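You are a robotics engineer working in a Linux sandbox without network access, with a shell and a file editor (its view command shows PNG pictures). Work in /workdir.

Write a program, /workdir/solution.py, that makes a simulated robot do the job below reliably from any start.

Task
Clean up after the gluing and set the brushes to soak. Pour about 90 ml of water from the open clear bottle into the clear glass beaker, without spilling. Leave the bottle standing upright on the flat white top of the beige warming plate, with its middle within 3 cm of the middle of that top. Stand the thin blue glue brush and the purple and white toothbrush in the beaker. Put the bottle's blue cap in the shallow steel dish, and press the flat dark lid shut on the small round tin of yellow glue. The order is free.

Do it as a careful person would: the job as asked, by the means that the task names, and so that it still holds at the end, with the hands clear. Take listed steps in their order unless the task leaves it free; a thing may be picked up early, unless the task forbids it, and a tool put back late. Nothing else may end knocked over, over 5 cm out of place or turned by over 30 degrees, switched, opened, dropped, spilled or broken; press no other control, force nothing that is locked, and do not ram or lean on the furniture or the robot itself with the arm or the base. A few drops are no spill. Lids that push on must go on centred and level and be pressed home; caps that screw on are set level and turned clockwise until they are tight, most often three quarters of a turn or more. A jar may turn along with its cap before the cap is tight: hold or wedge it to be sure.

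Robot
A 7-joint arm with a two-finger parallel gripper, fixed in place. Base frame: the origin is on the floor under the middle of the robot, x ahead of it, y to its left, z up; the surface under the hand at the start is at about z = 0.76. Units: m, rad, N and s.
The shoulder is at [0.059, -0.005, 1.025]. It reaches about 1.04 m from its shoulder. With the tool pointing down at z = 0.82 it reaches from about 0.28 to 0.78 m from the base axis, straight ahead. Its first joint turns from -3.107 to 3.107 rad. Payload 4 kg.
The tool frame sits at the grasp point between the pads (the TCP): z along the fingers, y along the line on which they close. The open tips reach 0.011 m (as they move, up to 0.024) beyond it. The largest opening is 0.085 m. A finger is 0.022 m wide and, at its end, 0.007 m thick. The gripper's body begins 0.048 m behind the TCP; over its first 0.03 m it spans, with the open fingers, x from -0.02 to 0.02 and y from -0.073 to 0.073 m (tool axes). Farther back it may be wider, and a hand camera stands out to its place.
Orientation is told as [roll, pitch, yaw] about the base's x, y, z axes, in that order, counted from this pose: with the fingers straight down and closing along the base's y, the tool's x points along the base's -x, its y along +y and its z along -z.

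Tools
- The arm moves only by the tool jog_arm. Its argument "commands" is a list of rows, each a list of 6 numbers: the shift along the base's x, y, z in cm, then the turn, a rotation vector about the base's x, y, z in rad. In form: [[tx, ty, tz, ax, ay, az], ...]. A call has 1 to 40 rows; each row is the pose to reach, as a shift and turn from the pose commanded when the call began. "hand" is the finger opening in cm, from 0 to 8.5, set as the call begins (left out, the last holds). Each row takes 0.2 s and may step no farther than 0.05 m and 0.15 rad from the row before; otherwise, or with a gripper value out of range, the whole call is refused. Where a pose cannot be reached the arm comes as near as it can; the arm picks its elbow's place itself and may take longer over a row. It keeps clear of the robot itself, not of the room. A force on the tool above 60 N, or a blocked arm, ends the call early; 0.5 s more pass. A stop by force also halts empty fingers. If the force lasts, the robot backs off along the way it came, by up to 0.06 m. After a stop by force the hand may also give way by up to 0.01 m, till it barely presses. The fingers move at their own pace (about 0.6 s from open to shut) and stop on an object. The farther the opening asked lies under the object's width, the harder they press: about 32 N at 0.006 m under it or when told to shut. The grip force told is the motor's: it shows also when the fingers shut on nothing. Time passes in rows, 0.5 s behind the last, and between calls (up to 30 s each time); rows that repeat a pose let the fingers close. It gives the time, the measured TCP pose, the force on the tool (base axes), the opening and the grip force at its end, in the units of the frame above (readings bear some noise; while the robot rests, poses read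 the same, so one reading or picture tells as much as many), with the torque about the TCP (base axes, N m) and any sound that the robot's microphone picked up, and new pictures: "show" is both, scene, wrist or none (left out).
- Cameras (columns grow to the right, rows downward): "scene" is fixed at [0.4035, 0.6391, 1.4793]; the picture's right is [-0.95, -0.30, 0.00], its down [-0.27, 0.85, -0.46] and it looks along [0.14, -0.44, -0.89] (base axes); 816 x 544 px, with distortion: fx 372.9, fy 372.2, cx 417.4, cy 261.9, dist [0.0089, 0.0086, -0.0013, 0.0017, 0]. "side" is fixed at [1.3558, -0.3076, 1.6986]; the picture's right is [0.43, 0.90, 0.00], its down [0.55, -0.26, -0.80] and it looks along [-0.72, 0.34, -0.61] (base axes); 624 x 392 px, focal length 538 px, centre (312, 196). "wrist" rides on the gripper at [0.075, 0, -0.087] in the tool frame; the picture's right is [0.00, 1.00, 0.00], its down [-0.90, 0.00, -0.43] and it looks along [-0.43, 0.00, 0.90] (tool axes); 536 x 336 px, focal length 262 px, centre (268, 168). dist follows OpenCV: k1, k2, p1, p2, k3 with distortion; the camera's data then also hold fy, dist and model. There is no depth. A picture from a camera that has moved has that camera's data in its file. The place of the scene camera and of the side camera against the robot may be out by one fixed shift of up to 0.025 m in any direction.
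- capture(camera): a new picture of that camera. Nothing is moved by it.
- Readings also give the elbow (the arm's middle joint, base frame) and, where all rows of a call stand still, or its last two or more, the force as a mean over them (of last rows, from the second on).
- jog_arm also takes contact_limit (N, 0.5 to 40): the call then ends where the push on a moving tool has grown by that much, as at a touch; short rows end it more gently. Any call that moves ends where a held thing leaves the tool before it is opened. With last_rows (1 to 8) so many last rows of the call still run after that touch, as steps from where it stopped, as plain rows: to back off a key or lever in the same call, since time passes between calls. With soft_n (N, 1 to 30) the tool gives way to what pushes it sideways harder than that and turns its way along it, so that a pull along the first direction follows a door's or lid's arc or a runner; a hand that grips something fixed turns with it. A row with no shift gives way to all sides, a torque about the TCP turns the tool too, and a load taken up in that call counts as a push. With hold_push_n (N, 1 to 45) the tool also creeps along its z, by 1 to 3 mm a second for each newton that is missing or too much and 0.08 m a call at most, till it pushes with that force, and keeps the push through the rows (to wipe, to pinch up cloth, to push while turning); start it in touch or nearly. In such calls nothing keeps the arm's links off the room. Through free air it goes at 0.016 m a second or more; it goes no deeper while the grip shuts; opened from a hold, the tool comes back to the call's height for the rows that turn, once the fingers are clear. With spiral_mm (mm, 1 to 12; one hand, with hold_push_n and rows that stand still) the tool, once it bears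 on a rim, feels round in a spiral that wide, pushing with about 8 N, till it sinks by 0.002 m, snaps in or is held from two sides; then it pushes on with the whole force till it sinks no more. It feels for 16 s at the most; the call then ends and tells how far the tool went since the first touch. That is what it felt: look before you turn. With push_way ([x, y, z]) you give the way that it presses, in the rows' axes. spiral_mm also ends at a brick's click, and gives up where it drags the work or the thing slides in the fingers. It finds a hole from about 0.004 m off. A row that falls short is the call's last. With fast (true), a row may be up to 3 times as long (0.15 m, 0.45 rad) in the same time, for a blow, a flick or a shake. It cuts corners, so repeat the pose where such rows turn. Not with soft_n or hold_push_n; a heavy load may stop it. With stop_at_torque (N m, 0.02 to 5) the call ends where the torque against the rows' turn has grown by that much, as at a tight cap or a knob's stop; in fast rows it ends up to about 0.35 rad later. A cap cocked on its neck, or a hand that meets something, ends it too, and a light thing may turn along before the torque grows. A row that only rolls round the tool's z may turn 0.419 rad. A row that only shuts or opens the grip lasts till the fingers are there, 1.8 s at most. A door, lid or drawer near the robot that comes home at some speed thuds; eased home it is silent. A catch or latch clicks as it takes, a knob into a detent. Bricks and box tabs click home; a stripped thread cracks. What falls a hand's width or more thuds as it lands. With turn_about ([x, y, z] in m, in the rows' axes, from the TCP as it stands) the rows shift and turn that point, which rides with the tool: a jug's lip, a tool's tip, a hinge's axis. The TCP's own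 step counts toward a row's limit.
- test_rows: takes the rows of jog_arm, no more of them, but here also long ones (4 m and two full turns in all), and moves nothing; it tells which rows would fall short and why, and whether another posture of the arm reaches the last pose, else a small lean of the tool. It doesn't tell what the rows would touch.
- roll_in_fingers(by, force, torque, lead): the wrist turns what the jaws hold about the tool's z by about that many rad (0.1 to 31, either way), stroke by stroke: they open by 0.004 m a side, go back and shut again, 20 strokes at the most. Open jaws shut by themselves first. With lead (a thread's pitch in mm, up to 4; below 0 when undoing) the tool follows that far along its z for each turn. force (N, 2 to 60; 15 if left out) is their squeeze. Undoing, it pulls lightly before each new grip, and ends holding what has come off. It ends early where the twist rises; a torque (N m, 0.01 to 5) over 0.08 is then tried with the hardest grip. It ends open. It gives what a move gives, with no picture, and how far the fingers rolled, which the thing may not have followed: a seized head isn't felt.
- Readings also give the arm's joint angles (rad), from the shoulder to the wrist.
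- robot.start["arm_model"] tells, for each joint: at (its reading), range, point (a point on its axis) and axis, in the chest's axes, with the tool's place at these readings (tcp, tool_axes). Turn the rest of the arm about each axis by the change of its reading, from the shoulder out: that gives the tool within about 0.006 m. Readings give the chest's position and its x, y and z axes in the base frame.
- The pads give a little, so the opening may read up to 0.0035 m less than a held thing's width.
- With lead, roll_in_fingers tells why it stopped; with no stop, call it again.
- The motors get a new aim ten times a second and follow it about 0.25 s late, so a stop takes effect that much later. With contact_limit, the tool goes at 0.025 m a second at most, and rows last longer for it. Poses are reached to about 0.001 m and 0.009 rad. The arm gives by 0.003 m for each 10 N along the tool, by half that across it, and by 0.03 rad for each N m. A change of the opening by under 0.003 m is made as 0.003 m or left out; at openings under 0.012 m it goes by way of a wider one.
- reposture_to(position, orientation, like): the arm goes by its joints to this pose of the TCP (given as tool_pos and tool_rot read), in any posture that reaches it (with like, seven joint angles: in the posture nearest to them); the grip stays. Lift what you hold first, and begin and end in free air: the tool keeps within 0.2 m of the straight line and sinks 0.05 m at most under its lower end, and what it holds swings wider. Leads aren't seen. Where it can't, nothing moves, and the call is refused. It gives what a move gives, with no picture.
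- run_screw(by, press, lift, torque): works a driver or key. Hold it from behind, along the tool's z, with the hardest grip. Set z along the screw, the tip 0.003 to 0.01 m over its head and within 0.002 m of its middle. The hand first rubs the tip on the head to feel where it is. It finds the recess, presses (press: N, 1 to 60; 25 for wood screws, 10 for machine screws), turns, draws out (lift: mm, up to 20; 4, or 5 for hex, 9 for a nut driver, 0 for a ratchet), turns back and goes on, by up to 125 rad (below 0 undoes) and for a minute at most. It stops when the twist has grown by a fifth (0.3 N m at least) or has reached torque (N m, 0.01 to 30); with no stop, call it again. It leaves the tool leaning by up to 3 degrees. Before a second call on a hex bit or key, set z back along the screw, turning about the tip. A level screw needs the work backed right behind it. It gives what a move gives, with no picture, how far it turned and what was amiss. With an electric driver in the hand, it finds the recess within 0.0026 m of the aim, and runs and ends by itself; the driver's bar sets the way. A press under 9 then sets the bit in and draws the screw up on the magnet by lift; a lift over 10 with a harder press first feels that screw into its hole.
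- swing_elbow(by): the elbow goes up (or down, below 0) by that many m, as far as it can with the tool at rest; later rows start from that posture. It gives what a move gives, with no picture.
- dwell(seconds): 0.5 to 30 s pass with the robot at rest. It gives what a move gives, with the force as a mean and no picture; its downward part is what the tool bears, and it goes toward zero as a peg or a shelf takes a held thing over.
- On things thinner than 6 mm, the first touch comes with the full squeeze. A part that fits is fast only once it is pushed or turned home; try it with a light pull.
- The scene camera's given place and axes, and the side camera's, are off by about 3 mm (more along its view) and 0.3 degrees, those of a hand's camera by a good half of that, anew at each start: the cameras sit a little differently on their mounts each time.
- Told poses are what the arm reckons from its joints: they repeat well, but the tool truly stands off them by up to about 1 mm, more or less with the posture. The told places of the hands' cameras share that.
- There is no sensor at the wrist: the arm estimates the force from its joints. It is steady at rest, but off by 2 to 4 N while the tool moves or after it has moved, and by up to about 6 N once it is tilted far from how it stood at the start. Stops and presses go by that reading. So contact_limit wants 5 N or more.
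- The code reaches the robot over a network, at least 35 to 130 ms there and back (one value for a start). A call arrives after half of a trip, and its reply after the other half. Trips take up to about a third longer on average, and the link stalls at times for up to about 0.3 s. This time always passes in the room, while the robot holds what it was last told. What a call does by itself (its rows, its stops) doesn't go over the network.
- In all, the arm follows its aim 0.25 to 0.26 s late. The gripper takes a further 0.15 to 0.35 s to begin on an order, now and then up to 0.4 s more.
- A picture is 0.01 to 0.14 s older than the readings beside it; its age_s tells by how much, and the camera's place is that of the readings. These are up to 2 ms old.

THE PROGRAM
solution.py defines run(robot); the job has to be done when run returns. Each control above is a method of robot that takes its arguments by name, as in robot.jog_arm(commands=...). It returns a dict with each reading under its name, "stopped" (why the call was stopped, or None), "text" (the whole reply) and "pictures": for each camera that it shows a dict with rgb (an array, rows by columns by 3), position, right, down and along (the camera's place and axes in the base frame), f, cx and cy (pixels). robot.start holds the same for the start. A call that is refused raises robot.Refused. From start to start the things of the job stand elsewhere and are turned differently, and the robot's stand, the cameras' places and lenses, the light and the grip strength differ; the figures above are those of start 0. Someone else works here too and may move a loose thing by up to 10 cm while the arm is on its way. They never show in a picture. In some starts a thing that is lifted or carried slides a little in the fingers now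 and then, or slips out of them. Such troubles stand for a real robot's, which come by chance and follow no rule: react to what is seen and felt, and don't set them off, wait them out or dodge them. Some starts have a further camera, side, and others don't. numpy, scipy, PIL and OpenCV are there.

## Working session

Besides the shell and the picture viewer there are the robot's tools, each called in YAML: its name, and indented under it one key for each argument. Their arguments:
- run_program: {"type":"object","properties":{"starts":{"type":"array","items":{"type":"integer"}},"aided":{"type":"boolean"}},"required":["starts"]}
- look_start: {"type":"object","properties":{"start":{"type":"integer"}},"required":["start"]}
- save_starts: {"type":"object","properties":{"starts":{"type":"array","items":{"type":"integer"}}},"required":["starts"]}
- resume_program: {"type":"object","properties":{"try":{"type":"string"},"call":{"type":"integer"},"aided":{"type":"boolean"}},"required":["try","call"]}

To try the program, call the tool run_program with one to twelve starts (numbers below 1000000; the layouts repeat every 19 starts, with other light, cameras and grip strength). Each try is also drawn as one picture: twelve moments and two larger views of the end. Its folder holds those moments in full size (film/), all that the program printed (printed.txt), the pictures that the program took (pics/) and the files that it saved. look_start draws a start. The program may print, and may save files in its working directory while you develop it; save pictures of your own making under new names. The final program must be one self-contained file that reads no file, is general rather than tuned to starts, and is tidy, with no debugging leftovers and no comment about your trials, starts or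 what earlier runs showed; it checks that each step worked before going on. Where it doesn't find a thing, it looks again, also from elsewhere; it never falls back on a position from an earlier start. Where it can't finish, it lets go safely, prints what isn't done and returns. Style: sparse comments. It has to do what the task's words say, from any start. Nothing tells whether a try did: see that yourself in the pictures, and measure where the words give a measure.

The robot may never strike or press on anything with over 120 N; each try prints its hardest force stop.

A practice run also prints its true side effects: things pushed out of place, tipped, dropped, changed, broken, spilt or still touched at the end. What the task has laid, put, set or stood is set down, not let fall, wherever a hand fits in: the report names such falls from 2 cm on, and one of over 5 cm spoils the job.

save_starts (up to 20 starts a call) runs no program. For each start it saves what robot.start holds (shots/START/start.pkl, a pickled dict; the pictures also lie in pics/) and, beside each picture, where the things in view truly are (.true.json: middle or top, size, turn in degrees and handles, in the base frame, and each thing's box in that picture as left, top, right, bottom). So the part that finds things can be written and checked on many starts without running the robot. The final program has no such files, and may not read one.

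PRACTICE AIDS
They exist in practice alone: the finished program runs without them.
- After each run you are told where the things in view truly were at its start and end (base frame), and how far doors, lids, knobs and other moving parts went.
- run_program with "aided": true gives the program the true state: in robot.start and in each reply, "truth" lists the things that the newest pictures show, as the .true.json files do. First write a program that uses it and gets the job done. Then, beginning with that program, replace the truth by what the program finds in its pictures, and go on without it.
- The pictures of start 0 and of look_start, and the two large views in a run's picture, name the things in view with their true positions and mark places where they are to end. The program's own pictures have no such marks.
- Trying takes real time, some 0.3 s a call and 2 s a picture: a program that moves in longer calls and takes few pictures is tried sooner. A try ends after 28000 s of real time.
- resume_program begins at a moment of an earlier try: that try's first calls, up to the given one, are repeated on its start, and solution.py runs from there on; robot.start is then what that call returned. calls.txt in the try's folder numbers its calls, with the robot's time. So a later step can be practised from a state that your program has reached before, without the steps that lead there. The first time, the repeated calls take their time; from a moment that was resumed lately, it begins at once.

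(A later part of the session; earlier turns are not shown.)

```bash
cd /workdir && cat src/g_hand.py src/i_run.py; cat exp/dev.py exp/e8.py; cat b.sh build.sh lg.sh sm.py lib.py
```

```text
# ---------------------------------------------------------------- taking up and setting down

NODS = [0.0, 0.5]


def pinch(xy, head, lean, width, low):
    """The tool pose that puts the pads round a flat thing with their lowest corner at the height `low`."""
    tip = tip_reach(width)
    back = tip * np.sin(lean) - 0.011 * np.cos(lean) * np.clip(lean / 0.7, -1, 1)
    height = low + tip * np.cos(lean) + 0.011 * np.abs(np.sin(lean))
    return at_height((0, 0), height) + np.r_[xy, 0] - back[..., None] * heading(head), hand_frame(head, lean)


def width_of(name):
    return STICK[name].width if name in STICK else 2 * ROUND[name].radius


class Hand(Bench):
    def holds(self):
        return abs(self.gap - width_of(self.load)) < 0.006 and self.last["finger_force"] > 5

    def check_hold(self):
        if not self.holds():
            raise Failed(f"the {self.load} isn't in the fingers")

    def balls(self):
        return with_load(hand_balls(self.gap), self.load, self.held)

    def carrying(self, place):
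        """The tool pose that has the held thing at that place."""
        return compose(place, inverse(self.held))

    def carried(self):
        return compose(self.measured(), self.held)

    def refit(self, view):
        self.check_hold()
        fit = fit_lid if self.load == "lid" else fit_bottle
        self.held = fit(view, self.measured(), self.held) or self.held

    def close_on(self, name, pose, opening=OPEN):
        if opening < OPEN:
            self.grip(opening)
        self.trail.append(self.pose)
        if not self.attempt(pose, step=0.005, contact_limit=9):
            self.stale.add(name)
            raise Failed(f"the hand met something on its way to the {name}")
        self.grip(0.0)
        place = self.place_of(name)
        if name in ROUND:
            place = place[0], about_z(bearing(pose[1][:, 0]))
        self.load, self.held = name, compose(inverse(self.measured()), place)
        self.held[0][1] = 0.0
        del self.room.cylinders[name]
        self.check_hold()

    def touch_down(self, pose):
        self.step_to(raised(pose, 0.014), step=0.02)
        self.check_hold()
        self.attempt(raised(pose, -0.008), step=0.002, contact_limit=6)
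        self.check_hold()

    def release(self, spot, room=0.016):
        name, self.load = self.load, None
        self.grip(self.gap + room)
        if spot:
            self.note(name, spot)

    def bringings(self, name, held, target, height, distance):
        """Legs for carrying a flat thing up to another, looking at that from the distance, and laying it on it."""
        xy, balls = self.spots[target].xy, with_load(hand_balls(width_of(name)), name, held)
        head, farther = grid(HEADS, [0.0, 0.035, 0.07])
        down = compose((at_height(xy, height), about_z(head)), inverse(held))
        view = sighting(down[1], at_height(xy, 0.02), (distance + farther)[:, None], up=0.28)
        return [Leg(self.overhead(view), balls, [name]), Leg(view, balls, [name]), Leg(raised(down, 0.05), balls, [name]),
                Leg(down, hand_balls(width_of(name) + 0.016), [name, target])], 4 * farther

    def fetch(self, name, low, target, height, distance):
        """Picks up a flat round thing and takes it near another. Returns the pose in which it rests on that."""
        width, leans = width_of(name), np.arange(0, 0.85, 0.1)
        grips = inverse(pinch((0, 0), 0 * leans, leans, width, low))
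        ease = [self.ease(*self.bringings(name, compose(take(grips, i), (TABLE * UP, np.eye(3))), target, height, distance))
                for i in range(len(leans))]
        head, lean = grid(HEADS, leans)

        def plan():
            xy, _, lift = self.spots[name]
            grasp = pinch(xy, head, lean, width, low + lift)
            hover = raised(grasp, 0.06)
            return [Leg(self.overhead(hover), hand_balls(OPEN)), Leg(hover, hand_balls(OPEN), [name]),
                    Leg(grasp, hand_balls(min(width + 0.022, OPEN)), [name])], 0.3 * lean - np.interp(lean, leans, ease)

        self.grip(OPEN)
        _, (grasp,) = self.approach(name, plan)
        self.close_on(name, grasp, width + 0.022)
        self.retreat()
        self.check_hold()
        return self.approach(target, lambda: self.bringings(name, self.held, target, height, distance))[1][-1]

    def settings(self, place, nod=0.0):
        """Legs for setting the held thing down at these places and drawing the hand off it."""
        down, balls = self.carrying(place), self.balls()
        empty = hand_balls(min(self.gap + 0.016, OPEN))
        hover, away = raised(down, 0.05), backed(down, 0.09) if self.load == "bottle" else raised(down, 0.05)
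        return [Leg(self.overhead(nodded(hover, nod)), balls), Leg(hover, balls), Leg(down, empty), Leg(away, empty),
                Leg(self.overhead(nodded(away, nod)), empty)]

    def set_down(self, spot):
        name = self.load
        angles, nod = grid([spot.angle] if name in STICK else HEADS, NODS if name == "bottle" else [0.0])
        legs = self.settings(place_at(name, spot._replace(angle=angles)), nod)
        index, (_, hover, down, away, above) = self.set_out(legs, 0.3 * nod, steady=name == "bottle")
        self.step_to(hover, step=0.025)
        if name == "bottle":
            self.refit(self.look())
            down = self.carrying(place_at(name, spot._replace(angle=angles[index])))
        self.touch_down(down)
        self.release(spot)
        self.trail = [above]
        self.go(away, step=0.015)
        self.retreat()

    def put_back(self):
        """Sets what is held down where it came from, or else on a free place near there."""
        home, body = self.spots[self.load], body_balls(self.load)
        offsets = np.r_[np.zeros((1, 3)), circle(0.02, 0.0, 6), circle(0.045, 0.0, 8), circle(0.075, 0.0, 10)]
        spots = [Spot(home.xy + offset[:2], home.angle) for offset in offsets]
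        spots = [s for s in spots if self.room.clearance(placed(place_at(self.load, s), body[:, :3]), body[:, 3]) > 0]
        for spot in [home] * (self.load == "bottle" and home.lift > 0) + spots:
            with suppress(NoWay):
                return self.set_down(spot)
        raise NoWay(f"there is no place for the {self.load}")

    def let_go(self):
        """Lowers what is held till it rests on something, and takes the hand off it."""
        (place, frame), name = self.carried(), self.load
        spot = Spot(place[:2], bearing(frame[:, 0]))
        down = self.carrying(place_at(name, spot))
        self.attempt((self.pose[0], down[1]), step=0.02)
        self.attempt(raised(down, -0.005), step=0.005, contact_limit=6)
        self.release(spot)
        self.stale.add(name)
        self.attempt(backed(self.pose, 0.09), self.overhead(backed(self.pose, 0.09)), step=0.015)

    def recover(self):
        """Gets the hand out, and what it holds back on the bench."""
        for _ in range(3):
            try:
                if self.load and not self.holds():
                    self.spots[self.load] = Spot(self.carried()[0][:2])
                    self.stale.add(self.load)
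                    self.release(None, 0.03)
                self.retreat()
                return self.put_back() if self.load else None
            except Failed:
                self.trail = self.trail[:-1]
        self.trail = []
        if self.load:
            self.let_go()

    # ---- the whole

    def steps(self):
        """Each step with its check."""
        steps = {"pour the water": (self.pour, self.enough_poured),
                 "park the bottle": (self.park_bottle, self.bottle_parked),
                 "put the cap in the dish": (self.stow_cap, self.cap_stowed),
                 "shut the tin": (self.shut_tin, self.tin_shut)}
        for name in STICK:
            steps[f"stand the {name} in the beaker"] = partial(self.soak, name), partial(self.soaking, name)
        return steps

    def tried(self, action, title):
        """False if the action fails or says so."""
        try:
            result = action()
            return result is None or bool(result)
        except (Failed, self.robot.Refused) as trouble:
            print(f"{title}: {trouble}")
            self.recover()
            return False

    def work(self):
        """Goes through the steps till all are found done in one round. Returns those that are not."""
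        for tries in (3, 2, 1, 0):
            undone = []
            for title, (action, check) in self.steps().items():
                if not self.tried(check, title):
                    undone.append(title)
                    for _ in range(tries):
                        self.tried(action, title)
                        if self.tried(check, title):
                            break
            if not undone:
                break
        return undone


def run(robot):
    job = Job(robot)
    undone = job.work() if job.tried(job.survey, "look round") else list(job.steps())
    print("Not done: " + "; ".join(undone) if undone else "The job is done.")
import pickle, time
LOG=[]
def truth(r):
    return {x['name']:x for x in r['truth']}
def snap(a,tag='',cam='wrist',**kw):
    r=a.robot.capture(camera=cam); pic=r['pictures'][cam]
    LOG.append(dict(tag=tag,cam=cam,pic=pic,pose=a.measured(),gap=a.gap,truth=r.get('truth'),**kw))
    return pic
def save(name='log.pkl'): pickle.dump(LOG,open(name,'wb'))
def brief(r):
    return ' | '.join(l for l in r['text'].split('\n') if not l.startswith(('chest','elbow','joint','tool_','stops so')))
def tb(T,n):
    return [x for x in T if x['name']==n][0] if any(x['name']==n for x in T) else None
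def true_room(a,T):
    P=T['warming plate'].get('top',T['warming plate'].get('centre'))
    r=a.room
    r.add('plate',P,0.074,0,(0.07,0.11)); r.add('uv',(P[0],P[1]-0.25),0.06,0,(0.07,0.11))
    r.add('board',(P[0]-0.32,P[1]-0.1),0.17,0,(0.02,0.39))
    for dy in (0.23,0.03,-0.17): r.add(f'plug{dy}',(P[0]-0.279,P[1]+dy),0.126,0,(0.022,0.02))
    r.add('pot',(P[0]+0.058,P[1]+0.318),0.098,0.04); r.add('disp',(P[0]+0.063,P[1]+0.51),0.092,0,(0.029,0.029))
    r.add('charger',(P[0],P[1]+0.2),0.028,0,(0.075,0.048)); r.add('spray',(P[0]+0.27,P[1]-0.2),0.26,0.06)
    for n,k,rad,h in [('rinse bottle','bottle',.035,.136),('lab beaker','beaker',.038,.095),('screw dish','dish',.05,.028),('cap','cap',.024,.026),('tin of ultraviolet glue','tin',.03,.02)]:
        if n in T: r.add(k,T[n]['centre'],h,rad)
def model_start(robot,n):
    if 'arm_model' not in robot.start: robot.start['arm_model']=MODEL
def look_pose(target,dist,head,dep,under):
    R=hand_frame(head+np.pi,-(np.pi/2-dep-CAMERA_TILT)) if under else hand_frame(head,np.pi/2-dep+CAMERA_TILT)
    al=R@np.array([-0.431,0,0.9024])
    return np.array(target)-al*dist-R@CAMERA_AT,R
def try_look(a,pose,tag,skip=()):
    hb=hand_balls(a.gap)
    sws=np.array([-.9,-.6,-.3,0,.3,.6,.9]); up=(pose[0]*[1,1,0]+[0,0,max(1.08,pose[0][2])],pose[1]); q=a.kin.posture(up,sws)
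    _,s,c=a.rehearse(q,route([up,pose]),hb,skip); j=np.argmax(np.minimum(np.minimum(s,10*c),0.2)-0.02*abs(sws))
    if s[j]<0.05 or c[j]<0.012: print('skip',tag,s[j],c[j]); return
    a.reposture(up,q[j]); a.go(up,pose); snap(a,tag); a.go(up)
import builtins
def print(*a,**k):
    with open('log.txt','a') as f: builtins.print(*a,file=f)
import traceback, inspect
def tpose(t):
    return {k:(np.round(v,4).tolist() if not isinstance(v,str) else v) for k,v in t.items() if k not in('name','box','size','handles') and v is not None and not isinstance(v,dict)}
class Dev(Job):
    def look(self):
        r=self.robot.capture(camera='wrist'); pic=r['pictures']['wrist']
        tag='/'.join(f.function for f in inspect.stack()[1:6] if f.function not in('look_past_load','run','<module>','approach','tried','work'))
        LOG.append(dict(tag=tag,cam='wrist',pic=pic,pose=self.measured(),gap=self.gap,truth=r.get('truth'),load=self.load,held=self.held,spots={k:tuple(v) for k,v in self.spots.items()},t=r.get('t',self.last['t'])))
        if self.load and r.get('truth'):
            t=tb(r['truth'],NAMES[self.load]); c=self.carried()
            mid=placed(c,np.array([STICK[self.load].length/2,0,0]) if self.load in STICK else UP*ROUND[self.load].height/2)
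            if t and 'centre' in t and (self.load!='bottle' or norm(np.array(t['centre'])-mid)>.003): print('  held',len(LOG)-1,self.load,'true-exp (tool mm)',(1000*(np.array(t['centre'])-mid)@self.measured()[1]).round(1),round(self.gap,4),self.last['finger_force'])
        return View(pic,self.measured(),self.gap,self.mount)
    def detect(self,name,views,patch,margin=0.,lift=0.):
        old=self.spots.get(name)
        ok=super().detect(name,views,patch,margin,lift)
        if len(views)<10 or not ok:
            t=tb(LOG[-1]['truth'] or [],NAMES[name]); s=self.spots.get(name)
            mid=s and (s.xy+(STICK[name].length/2*heading(s.angle)[:2] if name in STICK else 0))
            print('  detect',len(LOG)-1,name,len(views),bool(ok),ok and mid.round(4),'moved',ok and old and round(1000*norm(s.xy-old.xy)),'err',ok and t and (1000*(mid-t['centre'][:2])).round(1))
        return ok
    def refit(self,view):
        old=self.held; super().refit(view); c=UP*ROUND[self.load].height
        if old is self.held or self.load=='lid' or norm(placed(self.held,c)-placed(old,c))>.0015: print('  refit',len(LOG)-1,old is not self.held,(1000*(placed(self.held,c)-placed(old,c))).round(1),turn_of(self.held[1]@old[1].T).round(3))
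    def follow(self,poses,**o):
        ok=super().follow(poses,**o)
        if not ok or 'heard' in self.last['text'] or 'contact_limit' in o and self.load: print('  jog',self.last['t'],'to',poses[-1][0].round(4),'at',self.last['tool_pos'],'load z',self.load and self.carried()[0][2].round(4),'F',self.last['force'],self.gap,self.last['finger_force'],(self.last['stopped'] or '')[:60],self.last['text'].partition('heard')[2][:30].split('\n')[0])
        return ok
    def reposture(self,pose,q):
        try: ok=super().reposture(pose,q)
        except Failed: print('  reposture stopped',self.last['t'],self.last['tool_pos'],self.gap,self.last['stopped'][:60],self.last['text'].partition('heard')[2][:30].split('\n')[0]); raise
        if not ok or 'heard' in self.last['text']: print('  refused',pose[0].round(2),q.round(2),brief(self.last)[-200:])
        return ok
    def set_out(self,*a,**k):
        t0=time.process_time(); i,p=super().set_out(*a,**k)
        print('  plan',self.last['t'],i,'q',self.joints.round(1),[np.round(v[0],3) for v in self.rehearse(self.joints[None],route(p))],round(time.process_time()-t0,1)); return i,p
    def close_on(self,name,*a):
        super().close_on(name,*a); print('  got',name,self.last['t'],self.gap,self.last['finger_force'])
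    def tilt(self,head,a,b,pace):
        super().tilt(head,a,b,pace); print('  tilt',self.last['t'],round(np.degrees(b),1),'left',self.left,'poured',self.poured)
    def tried(self,action,title):
        print(title,getattr(action,'__name__',None) or action.func.__name__,self.last['t']); r=super().tried(action,title); print('  ->',r); return r
def logged(f,n=lambda r:r):
    def g(*a,**k):
        r=f(*a,**k); print('  ',f.__name__,len(LOG)-1,n(r)); return r
    return g
stirring=logged(stirring,lambda r:round(r,1)); mount_error=logged(mount_error,lambda r:(1000*r@CAMERA_AXES.T).round(1)); gauge=logged(gauge,lambda r:np.round(r,2)); find_standing=logged(find_standing,lambda r:round(r[0],2))
NAMES=dict(bottle='rinse bottle',beaker='lab beaker',cap='cap',dish='screw dish',tin='tin of ultraviolet glue',lid='glue tin lid',pot='tool pot',plate='warming plate')
NAMES.update({'glue brush':'glue brush','toothbrush':'toothbrush'})
Job=Dev; real_run=run
def run(robot):
    try: real_run(robot)
    except Exception: print(traceback.format_exc()); builtins.print('CRASH')
    save(); builtins.print(open('log.txt').read().split('\n')[-2])
#!/bin/bash
cd /workdir; ./build.sh src/[a-z]_*.py exp/dev.py exp/e8.py "$@"
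#!/bin/bash
cd /workdir; cat "$@" > solution.py; python3 -m py_compile solution.py && echo built
#!/bin/bash
# lg.sh run start : compact log
python3 - "$@" <<'P'
import sys,re
w=int(sys.argv[3]) if len(sys.argv)>3 else 200; buf=''
for l in open(f'/workdir/runs/{sys.argv[1]}_start{sys.argv[2]}/log.txt'):
    l=l.rstrip().replace('np.float64','')
    if re.match(r'  (held .* bottle|plan|-> (True|False))|.* (enough_poured|bottle_parked|cap_stowed|tin_shut|soaking) [\d.]+$',l): continue
    m=re.match(r'  tilt (\S+) (\S+) left (\S+)',l)
    if m: buf+=f' {m[2]}'+('' if m[3]=='None' else f'(L{float(m[3]):.0f})'); continue
    m=re.match(r'   (stirring|gauge|find_standing) (\d+) (\S+)',l)
    if m: buf+=f':{m[3]}' if m[1]=='stirring' else f' {m[1][:1].upper()}[{m[2]}]={m[3]}'; continue
    m=re.match(r'  detect (\d+) (.*) \d+ True .* moved (\S+) err (.*)',l)
    if m and m[3] in '0 1 2 3 4 None'.split(): continue
    if buf: print('  ',buf); buf=''
    print(re.sub(r'the force on the tool changed.*','',l)[:w])
P
"""sm.py RUN: one short summary per start"""
import sys,re,glob
for f in sorted(glob.glob(f'/workdir/runs/{sys.argv[1]}_start*/log.txt'),key=lambda f:int(f.split('start')[1].split('/')[0])):
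    t=open(f).read().replace('np.float64',''); s=int(f.split('start')[1].split('/')[0])
    g=re.findall(r'gauge \d+ (\S+)',t); st=[float(x) for x in re.findall(r'stirring \d+ (\S+)',t)]
    print(s,f'L{s%19}','G',' '.join(g),'| stir',max([x for x in st if x<=9] or [0]),[x for x in st if x>9],'| F',min(re.findall(r'find_standing \d+ (\S+)',t) or ['-']),'| lid',t.count('refit') and len(re.findall(r'detect \d+ tin 1 ',t)),'snap'*('snap' in t),'press'*bool(re.search(r'detect \d+ lid 1 True.*\n(?!  got)(?:  plan.*\n)?  jog.*None',t)),'| grip',(re.findall(r'got bottle \S+ \S+ (\S+)',t) or ['-'])[0],re.findall(r'mount_error \d+ (.*)',t)[-1:])
    for l in t.split('\n'):
        m=re.search(r'refit \d+ (True|False) \[(.*)\] \[(.*)\]',l); d=re.match(r'  detect .* moved (\d+) ',l)
        if re.match(r'[a-z ]+: |Not done|Traceback|\w+Error',l) or 'left the tool' in l or 'thud' in l or 'stopped' in l and 'force on the tool changed' not in l or 'refused' in l or re.match(r'  detect .*False False',l) or m and (m[1]=='False' or max(abs(float(x)) for x in m[2].split())>3) or d and int(d[1])>9:
            print('    ',re.sub(r' to \[.*?\]| F \[.*?\]','',l)[:150])
import pickle,glob,os,sys,time
import numpy as np
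def load(parts='a_head b_kin c_view d_find'):
    g={}
    for p in parts.split():
        f=f'/workdir/src/{p}.py'
        if os.path.exists(f): exec(compile(open(f).read(),f,'exec'),g)
    return g
G=load(); globals().update({k:v for k,v in G.items() if not k.startswith('__')})
NAMES=dict(bottle='rinse bottle',beaker='lab beaker',cap='cap',dish='screw dish',tin='tin of ultraviolet glue',lid='glue tin lid',pot='tool pot',plate='warming plate')
NAMES.update({'glue brush':'glue brush','toothbrush':'toothbrush'})
def scan(f,n=None):
    L=pickle.load(open(f,'rb'))[:n]; T={}
    for l in L:
        for x in l['truth'] or []: T.setdefault(x['name'],dict(x,centre=x.get('centre',x.get('top'))))
    return [View(l['pic'],l['pose'],l['gap']) for l in L],{k:T[v] for k,v in NAMES.items() if v in T}
SCANS=sorted(glob.glob('/workdir/runs/009_*/log.pkl'))
OLD=sorted(glob.glob('/workdir/runs/007_*/log.pkl'))
def log(f):
    """log entries with calibrated views l['v'] and truth dict l['T']"""
    L=pickle.load(open(f if '/' in f else glob.glob(f'/workdir/runs/*_start{f}/log.pkl')[-1],'rb'))
    m=mount_error([View(l['pic'],l['pose'],l['gap']) for l in L[:20] if l['gap']>.084]); inv={v:k for k,v in NAMES.items()}
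    for l in L:
        l['v']=View(l['pic'],l['pose'],l['gap'],m); l['T']={inv[x['name']]:dict(x,centre=np.array(x.get('centre',x.get('top')))) for x in l['truth'] or [] if x['name'] in inv}
    return L
```

```bash
cd /workdir && cat src/h_job.py
```

```text
# ---------------------------------------------------------------- the job

WANTED_ML = 90.0
BOTTLE_GRIP, BOTTLE_LEAN, LOOK_TILT = 0.068, 0.96, 0.5
TWISTS = [-0.75, -0.4, 0.0, 0.4, 0.75]
DISH_FLOOR, TIN_RIM, LID_SEAT, SKIRT = 0.008, 0.02, 0.013, 0.0305


class Job(Hand):
    def __init__(self, robot):
        super().__init__(robot)
        self.poured, self.left, self.shut, self.standing = 0.0, None, False, {}

    # ---- water

    def pourings(self, held, head, side, twist):
        """Legs from a look past the bottle at the beaker to the steepest tilt over it, `twist` aside of the hand's heading."""
        xy, balls = self.spots["beaker"].xy, with_load(hand_balls(0.07), "bottle", held)
        over = [compose(bottle_over(xy, head + twist, tilt), inverse(spun(held, twist)))
                for tilt in np.linspace(LOOK_TILT, TILTS[-1], 8)]
        view = sighting(hand_frame(head, BOTTLE_LEAN - LOOK_TILT), at_height(xy, 0.02), 0.28, 0.62 * side)
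        return [Leg(pose, balls) for pose in (self.overhead(view), view, raised(view, 0.04), raised(over[0], 0.05))
                ] + [Leg(pose, balls, ["beaker"]) for pose in over]

    def pick_bottle(self, to_pour):
        pours = [np.linspace(-2.1, 2.1, 9), [-1, 1], TWISTS] if to_pour else [[0.0]] * 3
        head, nod, swing, side, twist = grid(HEADS, NODS, *pours)
        held = compose(inverse((BOTTLE_GRIP * UP, hand_frame(0.0, BOTTLE_LEAN))), (np.zeros(3), np.eye(3)))
        empty, full = hand_balls(OPEN), with_load(hand_balls(0.07), "bottle", held)

        def plan():
            xy, _, lift = self.spots["bottle"]
            grasp = np.tile(at_height(xy, lift + BOTTLE_GRIP), (len(head), 1)), hand_frame(head, BOTTLE_LEAN)
            far, near = backed(grasp, 0.1), backed(grasp, 0.05)
            legs = [Leg(near, empty), Leg(grasp, empty), Leg(raised(grasp, 0.05), hand_balls(0.07)),
                    Leg(self.overhead(nodded(grasp, nod)), full)]
            legs += self.pourings(held, head + swing, side, twist) if to_pour else []
            legs = [Leg(self.overhead(nodded(far, 0.45)), empty), Leg(far, empty)
                    ] + [leg._replace(skip=[*leg.skip, "bottle"]) for leg in legs]
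            return legs, 0.03 * np.abs(swing) + 0.1 * nod + 0.15 * np.abs(twist)

        self.grip(OPEN)
        _, (grasp, lifted, above, *_) = self.approach("bottle", plan, looks=2)
        self.close_on("bottle", grasp)
        self.trail = [above]
        self.go(lifted, step=0.01)
        self.retreat()
        self.refit(self.look())

    def tilt(self, head, start, end, pace):
        xy = self.spots["beaker"].xy
        tilts = np.linspace(start, end, int(abs(end - start) / pace) + 2)[1:]
        self.go(*[self.carrying(bottle_over(xy, head, tilt)) for tilt in tilts])

    def flowing(self):
        first = self.look()
        self.robot.dwell(seconds=1)
        second = self.look()
        self.refit(second)
        return stirring(first, second, placed(self.carried(), LIP)) > 9

    def pour_some(self, head):
        """Tilts till the water runs, then on by what the bottle's shape says is wanted. Returns that amount."""
        now = tilt_for(self.left + 15) if self.left else 1.0
        try:
            self.tilt(head, LOOK_TILT, now, 0.07)
            self.refit(self.look())
            while not self.left and now < TILTS[-1]:
                before, now = now, tilt_for(np.interp(now, TILTS, VOLUMES) - 15)
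                self.tilt(head, before, now, 0.025)
                if self.flowing():
                    self.left = np.interp(now, TILTS, VOLUMES) + 7
            before, now = now, tilt_for((self.left or 0) - (WANTED_ML - self.poured - (1 if self.poured > 30 else 18)))
            self.tilt(head, before, now, 0.006)
            self.robot.dwell(seconds=4)
        finally:
            self.tilt(head, np.arccos(self.carried()[1][2, 2]), LOOK_TILT, 0.07)
        left = np.interp(now, TILTS, VOLUMES)
        amount, self.left = (self.left or left) - left, left
        return amount

    def pour(self):
        if self.standing:
            raise Failed("a brush stands in the way")
        self.need("bottle", "beaker")
        self.pick_bottle(to_pour=True)
        head, side, twist = grid(HEADS, [-1, 1], TWISTS)
        index, (rise, hover, over, *_) = self.approach(
            "beaker", lambda: (self.pourings(self.held, head, side, twist), 0.15 * np.abs(twist)))
        beside, before, self.held = self.pose, self.view, spun(self.held, twist[index])
        for _ in range(5):
            self.refit(self.view)
            self.step_to(rise, hover, over, step=0.025)
            expected = self.poured + self.pour_some(head[index] + twist[index])
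            self.go(hover, rise, beside, step=0.025)
            del self.trail[-3:]
            self.robot.dwell(seconds=1)
            self.view = self.look()
            self.poured = gauge(before, self.view, self.spots["beaker"].xy, expected) or self.poured
            if self.poured > WANTED_ML - 5 or self.left == VOLUMES[-1]:
                break
            self.left = self.left if self.poured else None
        self.retreat()
        if not self.enough_poured():
            raise Failed("too little water has come out")

    def enough_poured(self):
        return self.poured > WANTED_ML - 12

    def park_bottle(self):
        if self.plate is None:
            raise Failed("the warming plate is nowhere to be seen")
        if not self.load:
            self.pick_bottle(to_pour=False)
        self.set_down(Spot(self.plate, lift=PLATE_HEIGHT))

    def bottle_parked(self):
        if self.load or self.plate is None or self.lying("bottle"):
            return False
        views = self.inspect(at_height(self.plate, 0.12))
        score, _, xy = find_plate(views, Patch.around(self.plate, 0.2, 0.003))
        self.plate = xy if score > 0.5 else self.plate
        seen = self.detect("bottle", views, Patch.around(self.plate, 0.14, 0.0015), 0.1, PLATE_HEIGHT)
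        return seen and norm(self.spots["bottle"].xy - self.plate) < 0.022

    # ---- cap and lid

    def stow_cap(self):
        self.need("cap", "dish")
        down = self.fetch("cap", 0.009, "dish", DISH_FLOOR, 0.24)
        self.step_to(raised(down, 0.05))
        self.touch_down(down)
        self.release(Spot(self.spots["dish"].xy, lift=DISH_FLOOR))
        self.retreat()

    def cap_stowed(self):
        if self.lying("cap"):
            return False
        views = self.revisit("dish", 0.02)
        return self.detect("cap", views, Patch.around(self.spots["dish"].xy, 0.055, 0.0015), lift=DISH_FLOOR)

    def hookings(self, xy, head):
        """Legs that hook one side of the tilted lid over the rim, draw the tin snug into it and lay the lid level."""
        way, scale = grid(np.arange(4) * np.pi / 2, [1.0, 0.65, 0.35])
        legs = []
        for ahead, height, tilt in (0.006, 0.03, 0.17), (0.006, -0.0035, 0.17), (-0.003, -0.0035, 0.17), (-0.0045, -0.004, 0):
            frame = about_z(head + way) @ about_y(scale * tilt)
            edge = at_height(xy, TIN_RIM + height) + (SKIRT + scale * ahead)[:, None] * heading(head + way)
            pose = self.carrying((edge - SKIRT * frame[..., 0], frame @ about_z(-way)))
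            legs.append(Leg(pose, hand_balls(self.gap), ["tin"]) if legs else Leg(pose, self.balls()))
        return legs, 0.3 * (way == 0) + 1.5 * (1 - scale) ** 2

    def seat_lid(self):
        """Lays the lid over the tin's rim, from another side where it doesn't sink."""
        head = bearing(compose(self.fetch("lid", 0.0015, "tin", TIN_RIM, 0.17), self.held)[1][:, 0])
        beside, tried = self.pose, []
        for _ in range(4):
            self.refit(self.view)
            legs, cost = self.hookings(fit_ring(self.view, self.spots["tin"].xy, *ROUND["tin"].rings[0][:2]), head)
            index, (_, *poses) = self.set_out(legs, cost + np.bincount(tried, minlength=len(cost)), steady=True)
            self.trail += [beside, raised(poses[-1], 0.05)]
            self.attempt(*poses, raised(poses[-1], -0.007), step=0.002, angle=0.03)
            self.check_hold()
            if "snap" in self.heard or self.carried()[0][2] < TABLE + TIN_RIM - 0.0032:
                return
            tried.append(index)
            self.go(self.trail.pop(), self.trail.pop(), step=0.015)
            if not self.confirm("tin"):
                break
        raise Failed("the lid doesn't go over the tin's rim")

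    def press_lid(self):
        """Presses on the middle of the lid with shut fingers."""
        head, lean = grid(HEADS, [0.0, 0.2, 0.4, 0.6])

        def plan():
            top = pinch(self.spots["lid"].xy, head, lean, 0.0, LID_SEAT + ROUND["lid"].height)
            return [Leg(pose, hand_balls(0.05), ["lid", "tin"]) for pose in (self.overhead(top), raised(top, 0.06), top)], lean

        self.grip(OPEN)
        _, (top,) = self.approach("lid", plan)
        self.grip(0.0)
        self.step_to(raised(top, 0.014), step=0.02)
        for depth in 0.012, 0.018, 0.024, 0.03:
            self.attempt(raised(top, -depth), step=0.002)
            self.shut = "snap" in self.heard or self.last["force"][2] > 27 and self.measured()[0][2] < top[0][2]
            if self.shut or self.last["force"][2] > 30:
                break
        self.retreat()

    def shut_tin(self):
        self.need("lid", "tin")
        self.heard = ""
        self.seat_lid()
        self.attempt(raised(self.pose, -0.009), step=0.002)
        self.shut, xy = "snap" in self.heard, self.carried()[0][:2]
        self.note("tin", Spot(xy))
        self.go(raised(self.measured(), 0.0005))
        self.release(Spot(xy, lift=LID_SEAT))
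        self.retreat()
        if not self.shut:
            self.press_lid()

    def tin_shut(self):
        if self.lying("lid") or "tin" not in self.spots:
            return False
        xy = self.spots["tin"].xy
        views = self.inspect(at_height(xy, 0.02))
        return self.detect("lid", views, Patch.around(xy, 0.045, 0.001), lift=LID_SEAT) and self.shut

    # ---- brushes

    def stick_grasps(self, name, spot, along, lean, flip):
        kind = STICK[name]
        place, frame = pinch(spot.xy, np.full(len(lean), spot.angle), lean, kind.width, 0.0012)
        grasp = place + along[:, None] * heading(spot.angle), frame @ about_z(flip)
        view = sighting(grasp[1], at_height(spot.xy, 0.0) + 0.065 * heading(spot.angle), 0.23, up=0.1)
        return [Leg(self.overhead(view), hand_balls(OPEN)), Leg(view, hand_balls(OPEN), [name]),
                Leg(raised(grasp, 0.05), hand_balls(0.032), [name]), Leg(grasp, hand_balls(0.03), [name])]

    def end_grasps(self, name, spot):
        """Ways of taking a stick by the end of its handle so that it can be stood in the beaker."""
        kind = STICK[name]
        along, lean, flip = grid(np.array([0.5, 1.0, 1.6]), np.arange(0.0, 0.8, 0.15), [0.0, np.pi])
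        cost = 0.25 * np.abs(lean - 0.5) + 0.03 * flip + 0.08 * np.abs(along - 1)
        legs = self.stick_grasps(name, spot, np.minimum(along * 0.16 * kind.length, kind.length - 0.11), lean, flip)
        return legs, cost, lambda i: self.possible(*self.dips(name, compose(inverse(take(legs[-1].pose, i)), place_at(name, spot))))

    def any_grasps(self, name, spot):
        along, lean, flip = grid(np.arange(0.015, STICK[name].handle + 0.02, 0.012), np.arange(-0.9, 0.95, 0.15), [0.0, np.pi])
        return self.stick_grasps(name, spot, along, lean, flip), 0.1 * np.abs(lean) + 2 * np.abs(along - 0.06)

    def pick_stick(self, name, grasps):
        self.grip(OPEN)
        _, (hover, grasp) = self.approach(name, lambda: grasps(name, self.spots[name]))
        self.grip(0.03)
        self.step_to(hover)
        self.close_on(name, grasp)
        self.retreat()
        self.check_hold()

    def lay_handy(self, name):
        """Lays the held stick on a free place among the other things, from which it can be taken by its end."""
        length = STICK[name].length
        corners = cv2.convexHull(np.float32(np.concatenate(self.ground)))
        x, y, angle = grid(*[np.arange(a, b, 0.025) for a, b in zip(corners.min(0)[0], corners.max(0)[0])], HEADS[::2])
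        middle = np.c_[x, y, np.full(len(x), TABLE + 0.006)]
        points = middle[:, None] + np.linspace(-0.5, 0.5, 12)[:, None] * length * heading(angle)[:, None]
        inside = np.array([min(cv2.pointPolygonTest(corners, tuple(p[i, :2]), True) for i in (0, -1)) for p in points])
        free = (inside > 0) & (self.room.clearance(points, 0.007) > 0.01)
        ends, angle = points[free, 0], angle[free]
        cost = 0.2 * np.abs(wrap(angle - bearing(ends))) + 0.5 * np.abs(norm(ends[:, :2]) - 0.5)
        found = []
        for index, _, _, score in self.ways(self.settings((ends, about_z(angle))), cost) if free.any() else ():
            spot = Spot(ends[index, :2], angle[index])
            ease = self.ease(*self.end_grasps(name, spot))
            found += [(score + ease, spot)] if ease > IMPOSSIBLE else []
            if len(found) == 12:
                break
        if not found:
            raise NoWay(f"there is no better place for the {name}")
        self.set_down(max(found, key=lambda f: f[0])[1])

    def dips(self, name, held):
        """Ways of standing a stick in the beaker, bristles down."""
        kind, xy = STICK[name], self.spots["beaker"].xy
        head, slant, aside = grid(HEADS, [0.05, 0.2, 0.35], [-0.015, 0.015] if self.standing else [0.0])
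        balls, empty = with_load(hand_balls(kind.width), name, held), hand_balls(0.03)
        frame = about_z(head) @ about_y(np.pi / 2 - slant)
        tip = at_height(xy, 0.006) + 0.04 * slant[:, None] * heading(head) + aside[:, None] * heading(head + np.pi / 2)
        down = compose((tip - kind.length * frame[..., 0], frame), inverse(held))
        cost = -0.3 * slant
        for other in self.standing.values():
            shaft = tip[:, None] - np.linspace(0, kind.length, 12)[:, None] * frame[:, None, :, 0]
            offset = shaft[:, :, None] - (other + np.r_[xy, 0])
            cost = cost + 30 * np.maximum(0.016 - np.hypot(norm(offset[..., :2]), np.maximum(offset[..., 2], 0)).min((1, 2)), 0)
        view = sighting(hand_frame(bearing(down[1][..., 1]) + np.pi / 2, CAMERA_TILT), at_height(xy, 0.095), 0.26, 0.32, 0.1)
        hover, away = raised(down, 0.115 + 0.035 * len(self.standing)), backed(down, 0.04)
        return [Leg(self.overhead(view), balls, [name]), Leg(view, balls, [name]), Leg(hover, balls, [name]),
                Leg(down, empty), Leg(away, empty), Leg(raised(away, 0.115), empty)], cost

    def soak(self, name):
        self.need(name, "beaker")
        if not self.possible(*self.end_grasps(name, self.spots[name])):
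            self.pick_stick(name, self.any_grasps)
            self.lay_handy(name)
        self.pick_stick(name, self.end_grasps)
        _, (hover, down, away, above) = self.approach("beaker", lambda: self.dips(name, self.held))
        self.step_to(hover)
        self.check_hold()
        self.look()
        self.step_to(raised(down, 0.1), step=0.02)
        self.attempt(down, step=0.004, contact_limit=6)
        self.check_hold()
        if self.measured()[0][2] > down[0][2] + 0.025:
            raise Failed(f"the {name} doesn't go into the beaker")
        self.release(None)
        self.stale.add(name)
        self.trail[-1:] = [above]
        self.go(backed(self.pose, 0.04), step=0.015)
        self.retreat()

    def soaking(self, name):
        if self.lying(name):
            return False
        views = self.revisit("beaker", 0.08)
        xy = self.spots["beaker"].xy
        score, points = find_standing(views, xy, STICK[name])
        self.standing.pop(name, None)
        if score > 0.35:
            self.standing[name] = points - np.r_[xy, 0]
            self.room.cylinders[name] = [(p[:2], 0.008, p[2] - TABLE + 0.004) for p in points[12::2]]
        return score > 0.35
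```

```bash
cd /workdir && for s in 123 126 127 128 129 130 131 132 134 138; do echo "== $s"; ./lg.sh 016 $s 400 | grep -E "G\[" ; done; for s in 114 115 116 117 118 119 120 121; do echo "== $s"; ./lg.sh 014 $s 400 | grep -E "G\[" ; done; cat t21.py t22.py; ls runs/016_start138 runs/016_start138/film; cat runs/016_start138/printed.txt | head -30
```

```text
== 123
    57.3 61.9:1.5 65.3:1.4 67.9:1.6 70.1:1.4 71.8:2.4 73.5:1.9 75.1:1.5 76.6:1.9 78.1:1.7 79.6:1.8 81.1:1.8 82.7:1.6 84.2:85.7 92.0(L134) 28.6(L134) G[51]=77.0 89.6(L62) 94.2(L62) 28.6(L62) G[53]=76.0 91.5(L50) 96.8(L50) 28.6(L50) G[55]=85.0 93.8(L37) 97.7(L37) 28.6(L37) G[57]=89.5
== 126
   :26.8 92.0(L134) 28.6(L134) G[51]=94.0
== 127
    57.3 61.9:1.8 65.3:2.3 67.9:2.2 70.1:2.0 71.8:1.9 73.5:2.4 75.1:2.2 76.6:1.9 78.1:2.2 79.6:2.2 81.1:2.4 82.7:16.8 89.6(L149) 28.6(L149) G[49]=61.0 88.0(L77) 94.4(L77) 28.6(L77) G[51]=97.0
== 128
    57.3 61.9:1.3 65.3:2.4 67.9:2.4 70.1:3.8 71.8:1.9 73.5:1.6 75.1:2.1 76.6:1.6 78.1:1.6 79.6:1.6 81.1:1.5 82.7:2.2 84.2:17.1 92.0(L134) 28.6(L134) G[51]=67.5 89.6(L62) 96.1(L62) 28.6(L62) G[53]=94.0
== 129
    57.3 61.9:1.5 65.3:1.3 67.9:1.7 70.1:3.0 71.8:1.9 73.5:1.3 75.1:1.2 76.6:1.6 78.1:1.7 79.6:1.9 81.1:1.2 82.7:40.6 89.6(L149) 28.6(L149) G[49]=70.0
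    88.0(L77) 92.7(L77) 28.6(L77) G[51]=92.0
== 130
   :2.7 79.6:2.5 81.1:2.7 82.7:4.2 84.2:8.7 85.8:32.9 94.8(L119) 28.6(L119) G[53]=98.5
== 131
    57.3 61.9:1.2 65.3:1.3 67.9:1.3 70.1:1.6 71.8:1.2 73.5:1.2 75.1:2.1 76.6:1.3 78.1:1.2 79.6:1.1 81.1:1.1 82.7:1.2 84.2:22.1 92.0(L134) 28.6(L134) G[51]=62.0 89.6(L62) 97.2(L62) 28.6(L62) G[53]=95.0
== 132
    57.3 61.9:2.2 65.3:1.5 67.9:1.5 70.1:1.8 71.8:3.4 73.5:1.8 75.1:1.9 76.6:1.4 78.1:1.3 79.6:4.0 81.1:1.4 82.7:4.6 84.2:43.6 92.0(L134) 28.6(L134) G[51]=61.5 89.6(L62) 97.3(L62) 28.6(L62) G[53]=87.5
== 134
    57.3 61.9:1.7 65.3:1.9 67.9:2.2 70.1:2.1 71.8:2.3 73.5:2.3 75.1:2.2 76.6:2.4 78.1:2.3 79.6:2.2 81.1:2.4 82.7:2.8 84.2:29.5 92.0(L134) 28.6(L134) G[51]=89.0
== 138
   :14.8 97.9(L104) 28.6(L104) G[55]=115.5
== 114
    57.3 61.9:1.7 65.3:2.5 67.9:2.2 70.1:2.0 71.8:1.4 73.5:1.4 75.1:2.2 76.6:3.1 78.1:3.6 79.6:1.4 81.1:1.4 82.7:2.1 84.2:17.9 92.0(L134) 28.6(L134) G[51]=72.5 89.6(L62) 94.3(L62) 28.6(L62) G[53]=84.0
== 115
== 116
    57.3 61.9:1.8 65.3:2.0 67.9:1.8 70.1:1.6 71.8:2.1 73.5:1.8 75.1:2.3 76.6:1.9 78.1:3.4 79.6:1.3 81.1:1.4 82.7:16.1 89.6(L149) 28.6(L149) G[49]=61.5 88.0(L77) 93.6(L77) 28.6(L77) G[51]=92.0
== 117
    57.3 61.9:1.5 65.3:2.1 67.9:1.5 70.1:1.6 71.8:1.7 73.5:1.7 75.1:1.5 76.6:1.4 78.1:1.7 79.6:1.6 81.1:1.3 82.7:1.3 84.2:8.8 85.8:30.9 94.8(L119) 28.6(L119) G[53]=93.5
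== 118
    61.9:1.5 65.3:1.6 67.9:1.6 70.1:1.4 71.8:1.6 73.5:1.6 75.1:1.5 76.6:2.7 78.1:2.0 79.6:2.1 81.1:1.4 82.7:54.0 89.6(L149) 28.6(L149) G[49]=71.0 88.0(L77) 91.9(L77) 28.6(L77) G[51]=83.5
== 119
   :1.7 75.1:1.5 76.6:1.2 78.1:1.2 79.6:1.8 81.1:1.6 82.7:22.0 89.6(L149) 28.6(L149) G[57]=67.5 88.0(L77) 92.5(L77) 28.6(L77) G[59]=83.5
== 120
    57.3 61.9:2.0 65.3:1.7 67.9:2.0 70.1:1.5 71.8:1.9 73.5:1.8 75.1:1.6 76.6:1.3 78.1:2.6 79.6:1.7 81.1:1.6 82.7:1.7 84.2:8.3 85.8:41.1 94.8(L119) 28.6(L119) G[53]=83.0 92.0(L47) 95.2(L47) 28.6(L47) G[55]=85.5
== 121
    57.3 61.9:2.5 65.3:2.1 67.9:1.9 70.1:2.0 71.8:1.9 73.5:2.6 75.1:2.1 76.6:1.9 78.1:1.9 79.6:1.7 81.1:1.5 82.7:1.3 84.2:2.3 85.8:54.6 94.8(L119) 28.6(L119) G[53]=78.0 92.0(L47) 96.2(L47) 28.6(L47) G[55]=80.5 93.3(L40) 97.1(L40) 28.6(L40) G[57]=84.5
from lib import *
from mont import mont
ims=[]
for s in sys.argv[1:]:
    L=log(s); b=next(l for l in L if l['tag'].startswith('confirm/pour')); 
    P=Patch.around(b['T']['beaker']['centre'],.05,.001); xy,_=P.peak(round_score([b['v']],P,ROUND['beaker']))
    A=[l for l in L if l['tag']=='pour']
    for l in A[:2]+A[2:][-1:]:
        v=l['v']; H=np.arange(-.01,.05,.00025); away=bearing(at_height(xy,0.)-v.position); row=[]
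        for side in (0,np.pi):
            pts=at_height(xy,H)[:,None]+BORE*heading(away+side+np.linspace(-1,1,90))
            d=(v.at(v.rgb,pts)-b['v'].at(b['v'].rgb,pts)).mean(-1); row.append(np.clip(128+3*d,0,255))
        im=cv2.cvtColor(cv2.resize(np.hstack(row).astype(np.uint8),None,fx=2,fy=2),cv2.COLOR_GRAY2BGR)
        for ml in range(0,151,10):
            y=int(2*(BEAKER_FLOOR+ml*1e-6/np.pi/BORE**2+.01)/.00025); cv2.line(im,(175,y),(185,y),(0,255,0)); 
            if ml%50==0: cv2.putText(im,str(ml),(186,y+4),0,.4,(0,255,0))
        cv2.putText(im,s,(5,15),0,.5,(0,255,255)); ims.append(im)
cv2.imwrite('v/s.jpg',mont(ims,5),[1,93])
from lib import *
import inspect
src=open('src/d_find.py').read(); src=src[src.index('def gauge('):].replace('    return float(amounts[','    global DBG; DBG=amounts,np.c_[near,far],.5*near+far-1.5*above+.5,norm(np.median(change[:,0],1))\n    return float(amounts['); exec(src)
from mont import mont
ims=[]
for s in sys.argv[1:]:
    L=log(s); b=next(l for l in L if l['tag'].startswith('confirm/pour')); 
    P=Patch.around(b['T']['beaker']['centre'],.05,.001); xy,_=P.peak(round_score([b['v']],P,ROUND['beaker']))
    A=[l for l in L if l['tag']=='pour']
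    for l,e in zip(A[:1]+A[1:][-1:],(62,92)):
        g=[gauge(b['v'],l['v'],xy,e+d) for d in (-25,-10,0,10,25)]; a,m,ed,band=DBG; print(s,g,np.percentile(band,90).round(1))
        im=np.zeros((210,330,3),np.uint8)
        for y,c in ((m[:,0],(255,80,80)),(m[:,1],(80,80,255)),(ed,(255,255,255))): cv2.polylines(im,[np.c_[a*2,205-100*y].astype(np.int32)],False,c)
        for x in range(0,170,10): cv2.line(im,(2*x,205),(2*x,200-8*(x%50==0)),(0,255,0))
        cv2.putText(im,f'{s} {g[2]}',(220,15),0,.5,(0,255,255)); ims.append(im)
cv2.imwrite('v/s.jpg',mont(ims,4),[1,93])
runs/016_start138:
calls.txt
film
film.png
log.pkl
log.txt
pics
printed.txt
solution.py

runs/016_start138/film:
00_0s.png
01_25s.png
02_42s.png
03_88s.png
04_113s.png
05_134s.png
06_173s.png
07_208s.png
08_259s.png
09_339s.png
10_402s.png
11_489s.png
The job is done.
```

```bash
cd /workdir && grep -E "stirring|tilt|gauge|refit|held" runs/016_start138/log.txt | head -70 | cut -c1-150; cat show.py mont.py
```

```text
  refit 22 True [-0.9  0.4  1.1] [-0. -0. -0.]
  tilt 100.0 57.3 left None poured 0.0
  tilt 101.8 61.9 left None poured 0.0
   stirring 26 1.3
  tilt 105.0 65.3 left None poured 0.0
   stirring 28 1.2
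  tilt 108.0 67.9 left None poured 0.0
   stirring 30 1.3
  tilt 110.9 70.1 left None poured 0.0
   stirring 32 1.2
  tilt 114.0 71.8 left None poured 0.0
   stirring 34 1.5
  tilt 116.9 73.5 left None poured 0.0
   stirring 36 1.4
  tilt 120.0 75.1 left None poured 0.0
   stirring 38 1.4
  tilt 123.0 76.6 left None poured 0.0
   stirring 40 1.2
  tilt 126.0 78.1 left None poured 0.0
   stirring 42 1.3
  tilt 129.1 79.6 left None poured 0.0
   stirring 44 1.3
  tilt 132.0 81.1 left None poured 0.0
   stirring 46 1.5
  tilt 135.1 82.7 left None poured 0.0
   stirring 48 1.3
  tilt 138.0 84.2 left None poured 0.0
   stirring 50 1.4
  tilt 141.0 85.8 left None poured 0.0
   stirring 52 7.2
  tilt 144.0 87.4 left None poured 0.0
  refit 54 True [-0.8 -0.   1.4] [-0.     0.063 -0.   ]
   stirring 54 14.8
  tilt 152.8 97.9 left 104.46192900623613 poured 0.0
  tilt 161.7 28.6 left 104.46192900623613 poured 0.0
  held 55 bottle true-exp (tool mm) [ 0.8 -0.4 -4.1] 0.0676 27.2
   gauge 55 115.5
  held 56 bottle true-exp (tool mm) [-0.3 -1.6 -3.1] 0.0676 28.1
  held 60 cap true-exp (tool mm) [-0.2 -0.9  0.4] 0.046 27.8
  held 64 lid true-exp (tool mm) [1.9 0.1 0.6] 0.0633 27.8
  refit 64 True [-0.1 -0.2  1.9] [0. 0. 0.]
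  held 69 glue brush true-exp (tool mm) [ 0.5 -1.5  0.1] 0.012 27.7
  held 70 glue brush true-exp (tool mm) [ 1.  -0.3  2. ] 0.012 28.2
  held 74 toothbrush true-exp (tool mm) [-5.5 -0.2  0.4] 0.0136 28.0
  held 75 toothbrush true-exp (tool mm) [-4.9  0.5  3. ] 0.0136 28.0
import pickle,sys,cv2,numpy as np
from mont import mont
L=pickle.load(open(sys.argv[1],'rb'))
idx=eval(sys.argv[2]) if len(sys.argv)>2 else range(len(L))
cols=int(sys.argv[3]) if len(sys.argv)>3 else 3
sc=float(sys.argv[4]) if len(sys.argv)>4 else 1
ims=[]
for i in idx:
    if i>=len(L): break
    im=L[i]['pic']['rgb'][:,:,::-1].copy()
    im=cv2.resize(im,None,fx=sc,fy=sc,interpolation=cv2.INTER_CUBIC)
    cv2.putText(im,f"{i} {L[i]['tag']}",(5,20),0,0.6,(0,255,255),1)
    ims.append(im)
cv2.imwrite('v/s.jpg',mont(ims,cols),[1,93])
import pickle,sys,numpy as np,cv2
def mont(ims,cols):
    h=max(i.shape[0] for i in ims); w=max(i.shape[1] for i in ims)
    rows=(len(ims)+cols-1)//cols
    M=np.zeros((rows*h,cols*w,3),np.uint8)
    for k,i in enumerate(ims):
        M[k//cols*h:k//cols*h+i.shape[0],k%cols*w:k%cols*w+i.shape[1]]=i
    return M
if __name__=='__main__':
  for g in range(5):
    ims=[]
    for i in range(g*4,min(19,g*4+4)):
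        s=pickle.load(open(f'shots/{i}/start.pkl','rb'))
        im=s['pictures']['scene']['rgb'][:,:,::-1].copy()
        cv2.putText(im,str(i),(5,25),0,1,(0,255,255),2)
        ims.append(im)
    cv2.imwrite(f'v/sc{g}.jpg',mont(ims,2),[1,92])
```

```bash
cd /workdir && python3 show.py runs/016_start138/log.pkl "[23,24,49,50,51,52,53,54,55]" 3 1
```

```text
(no output)
```

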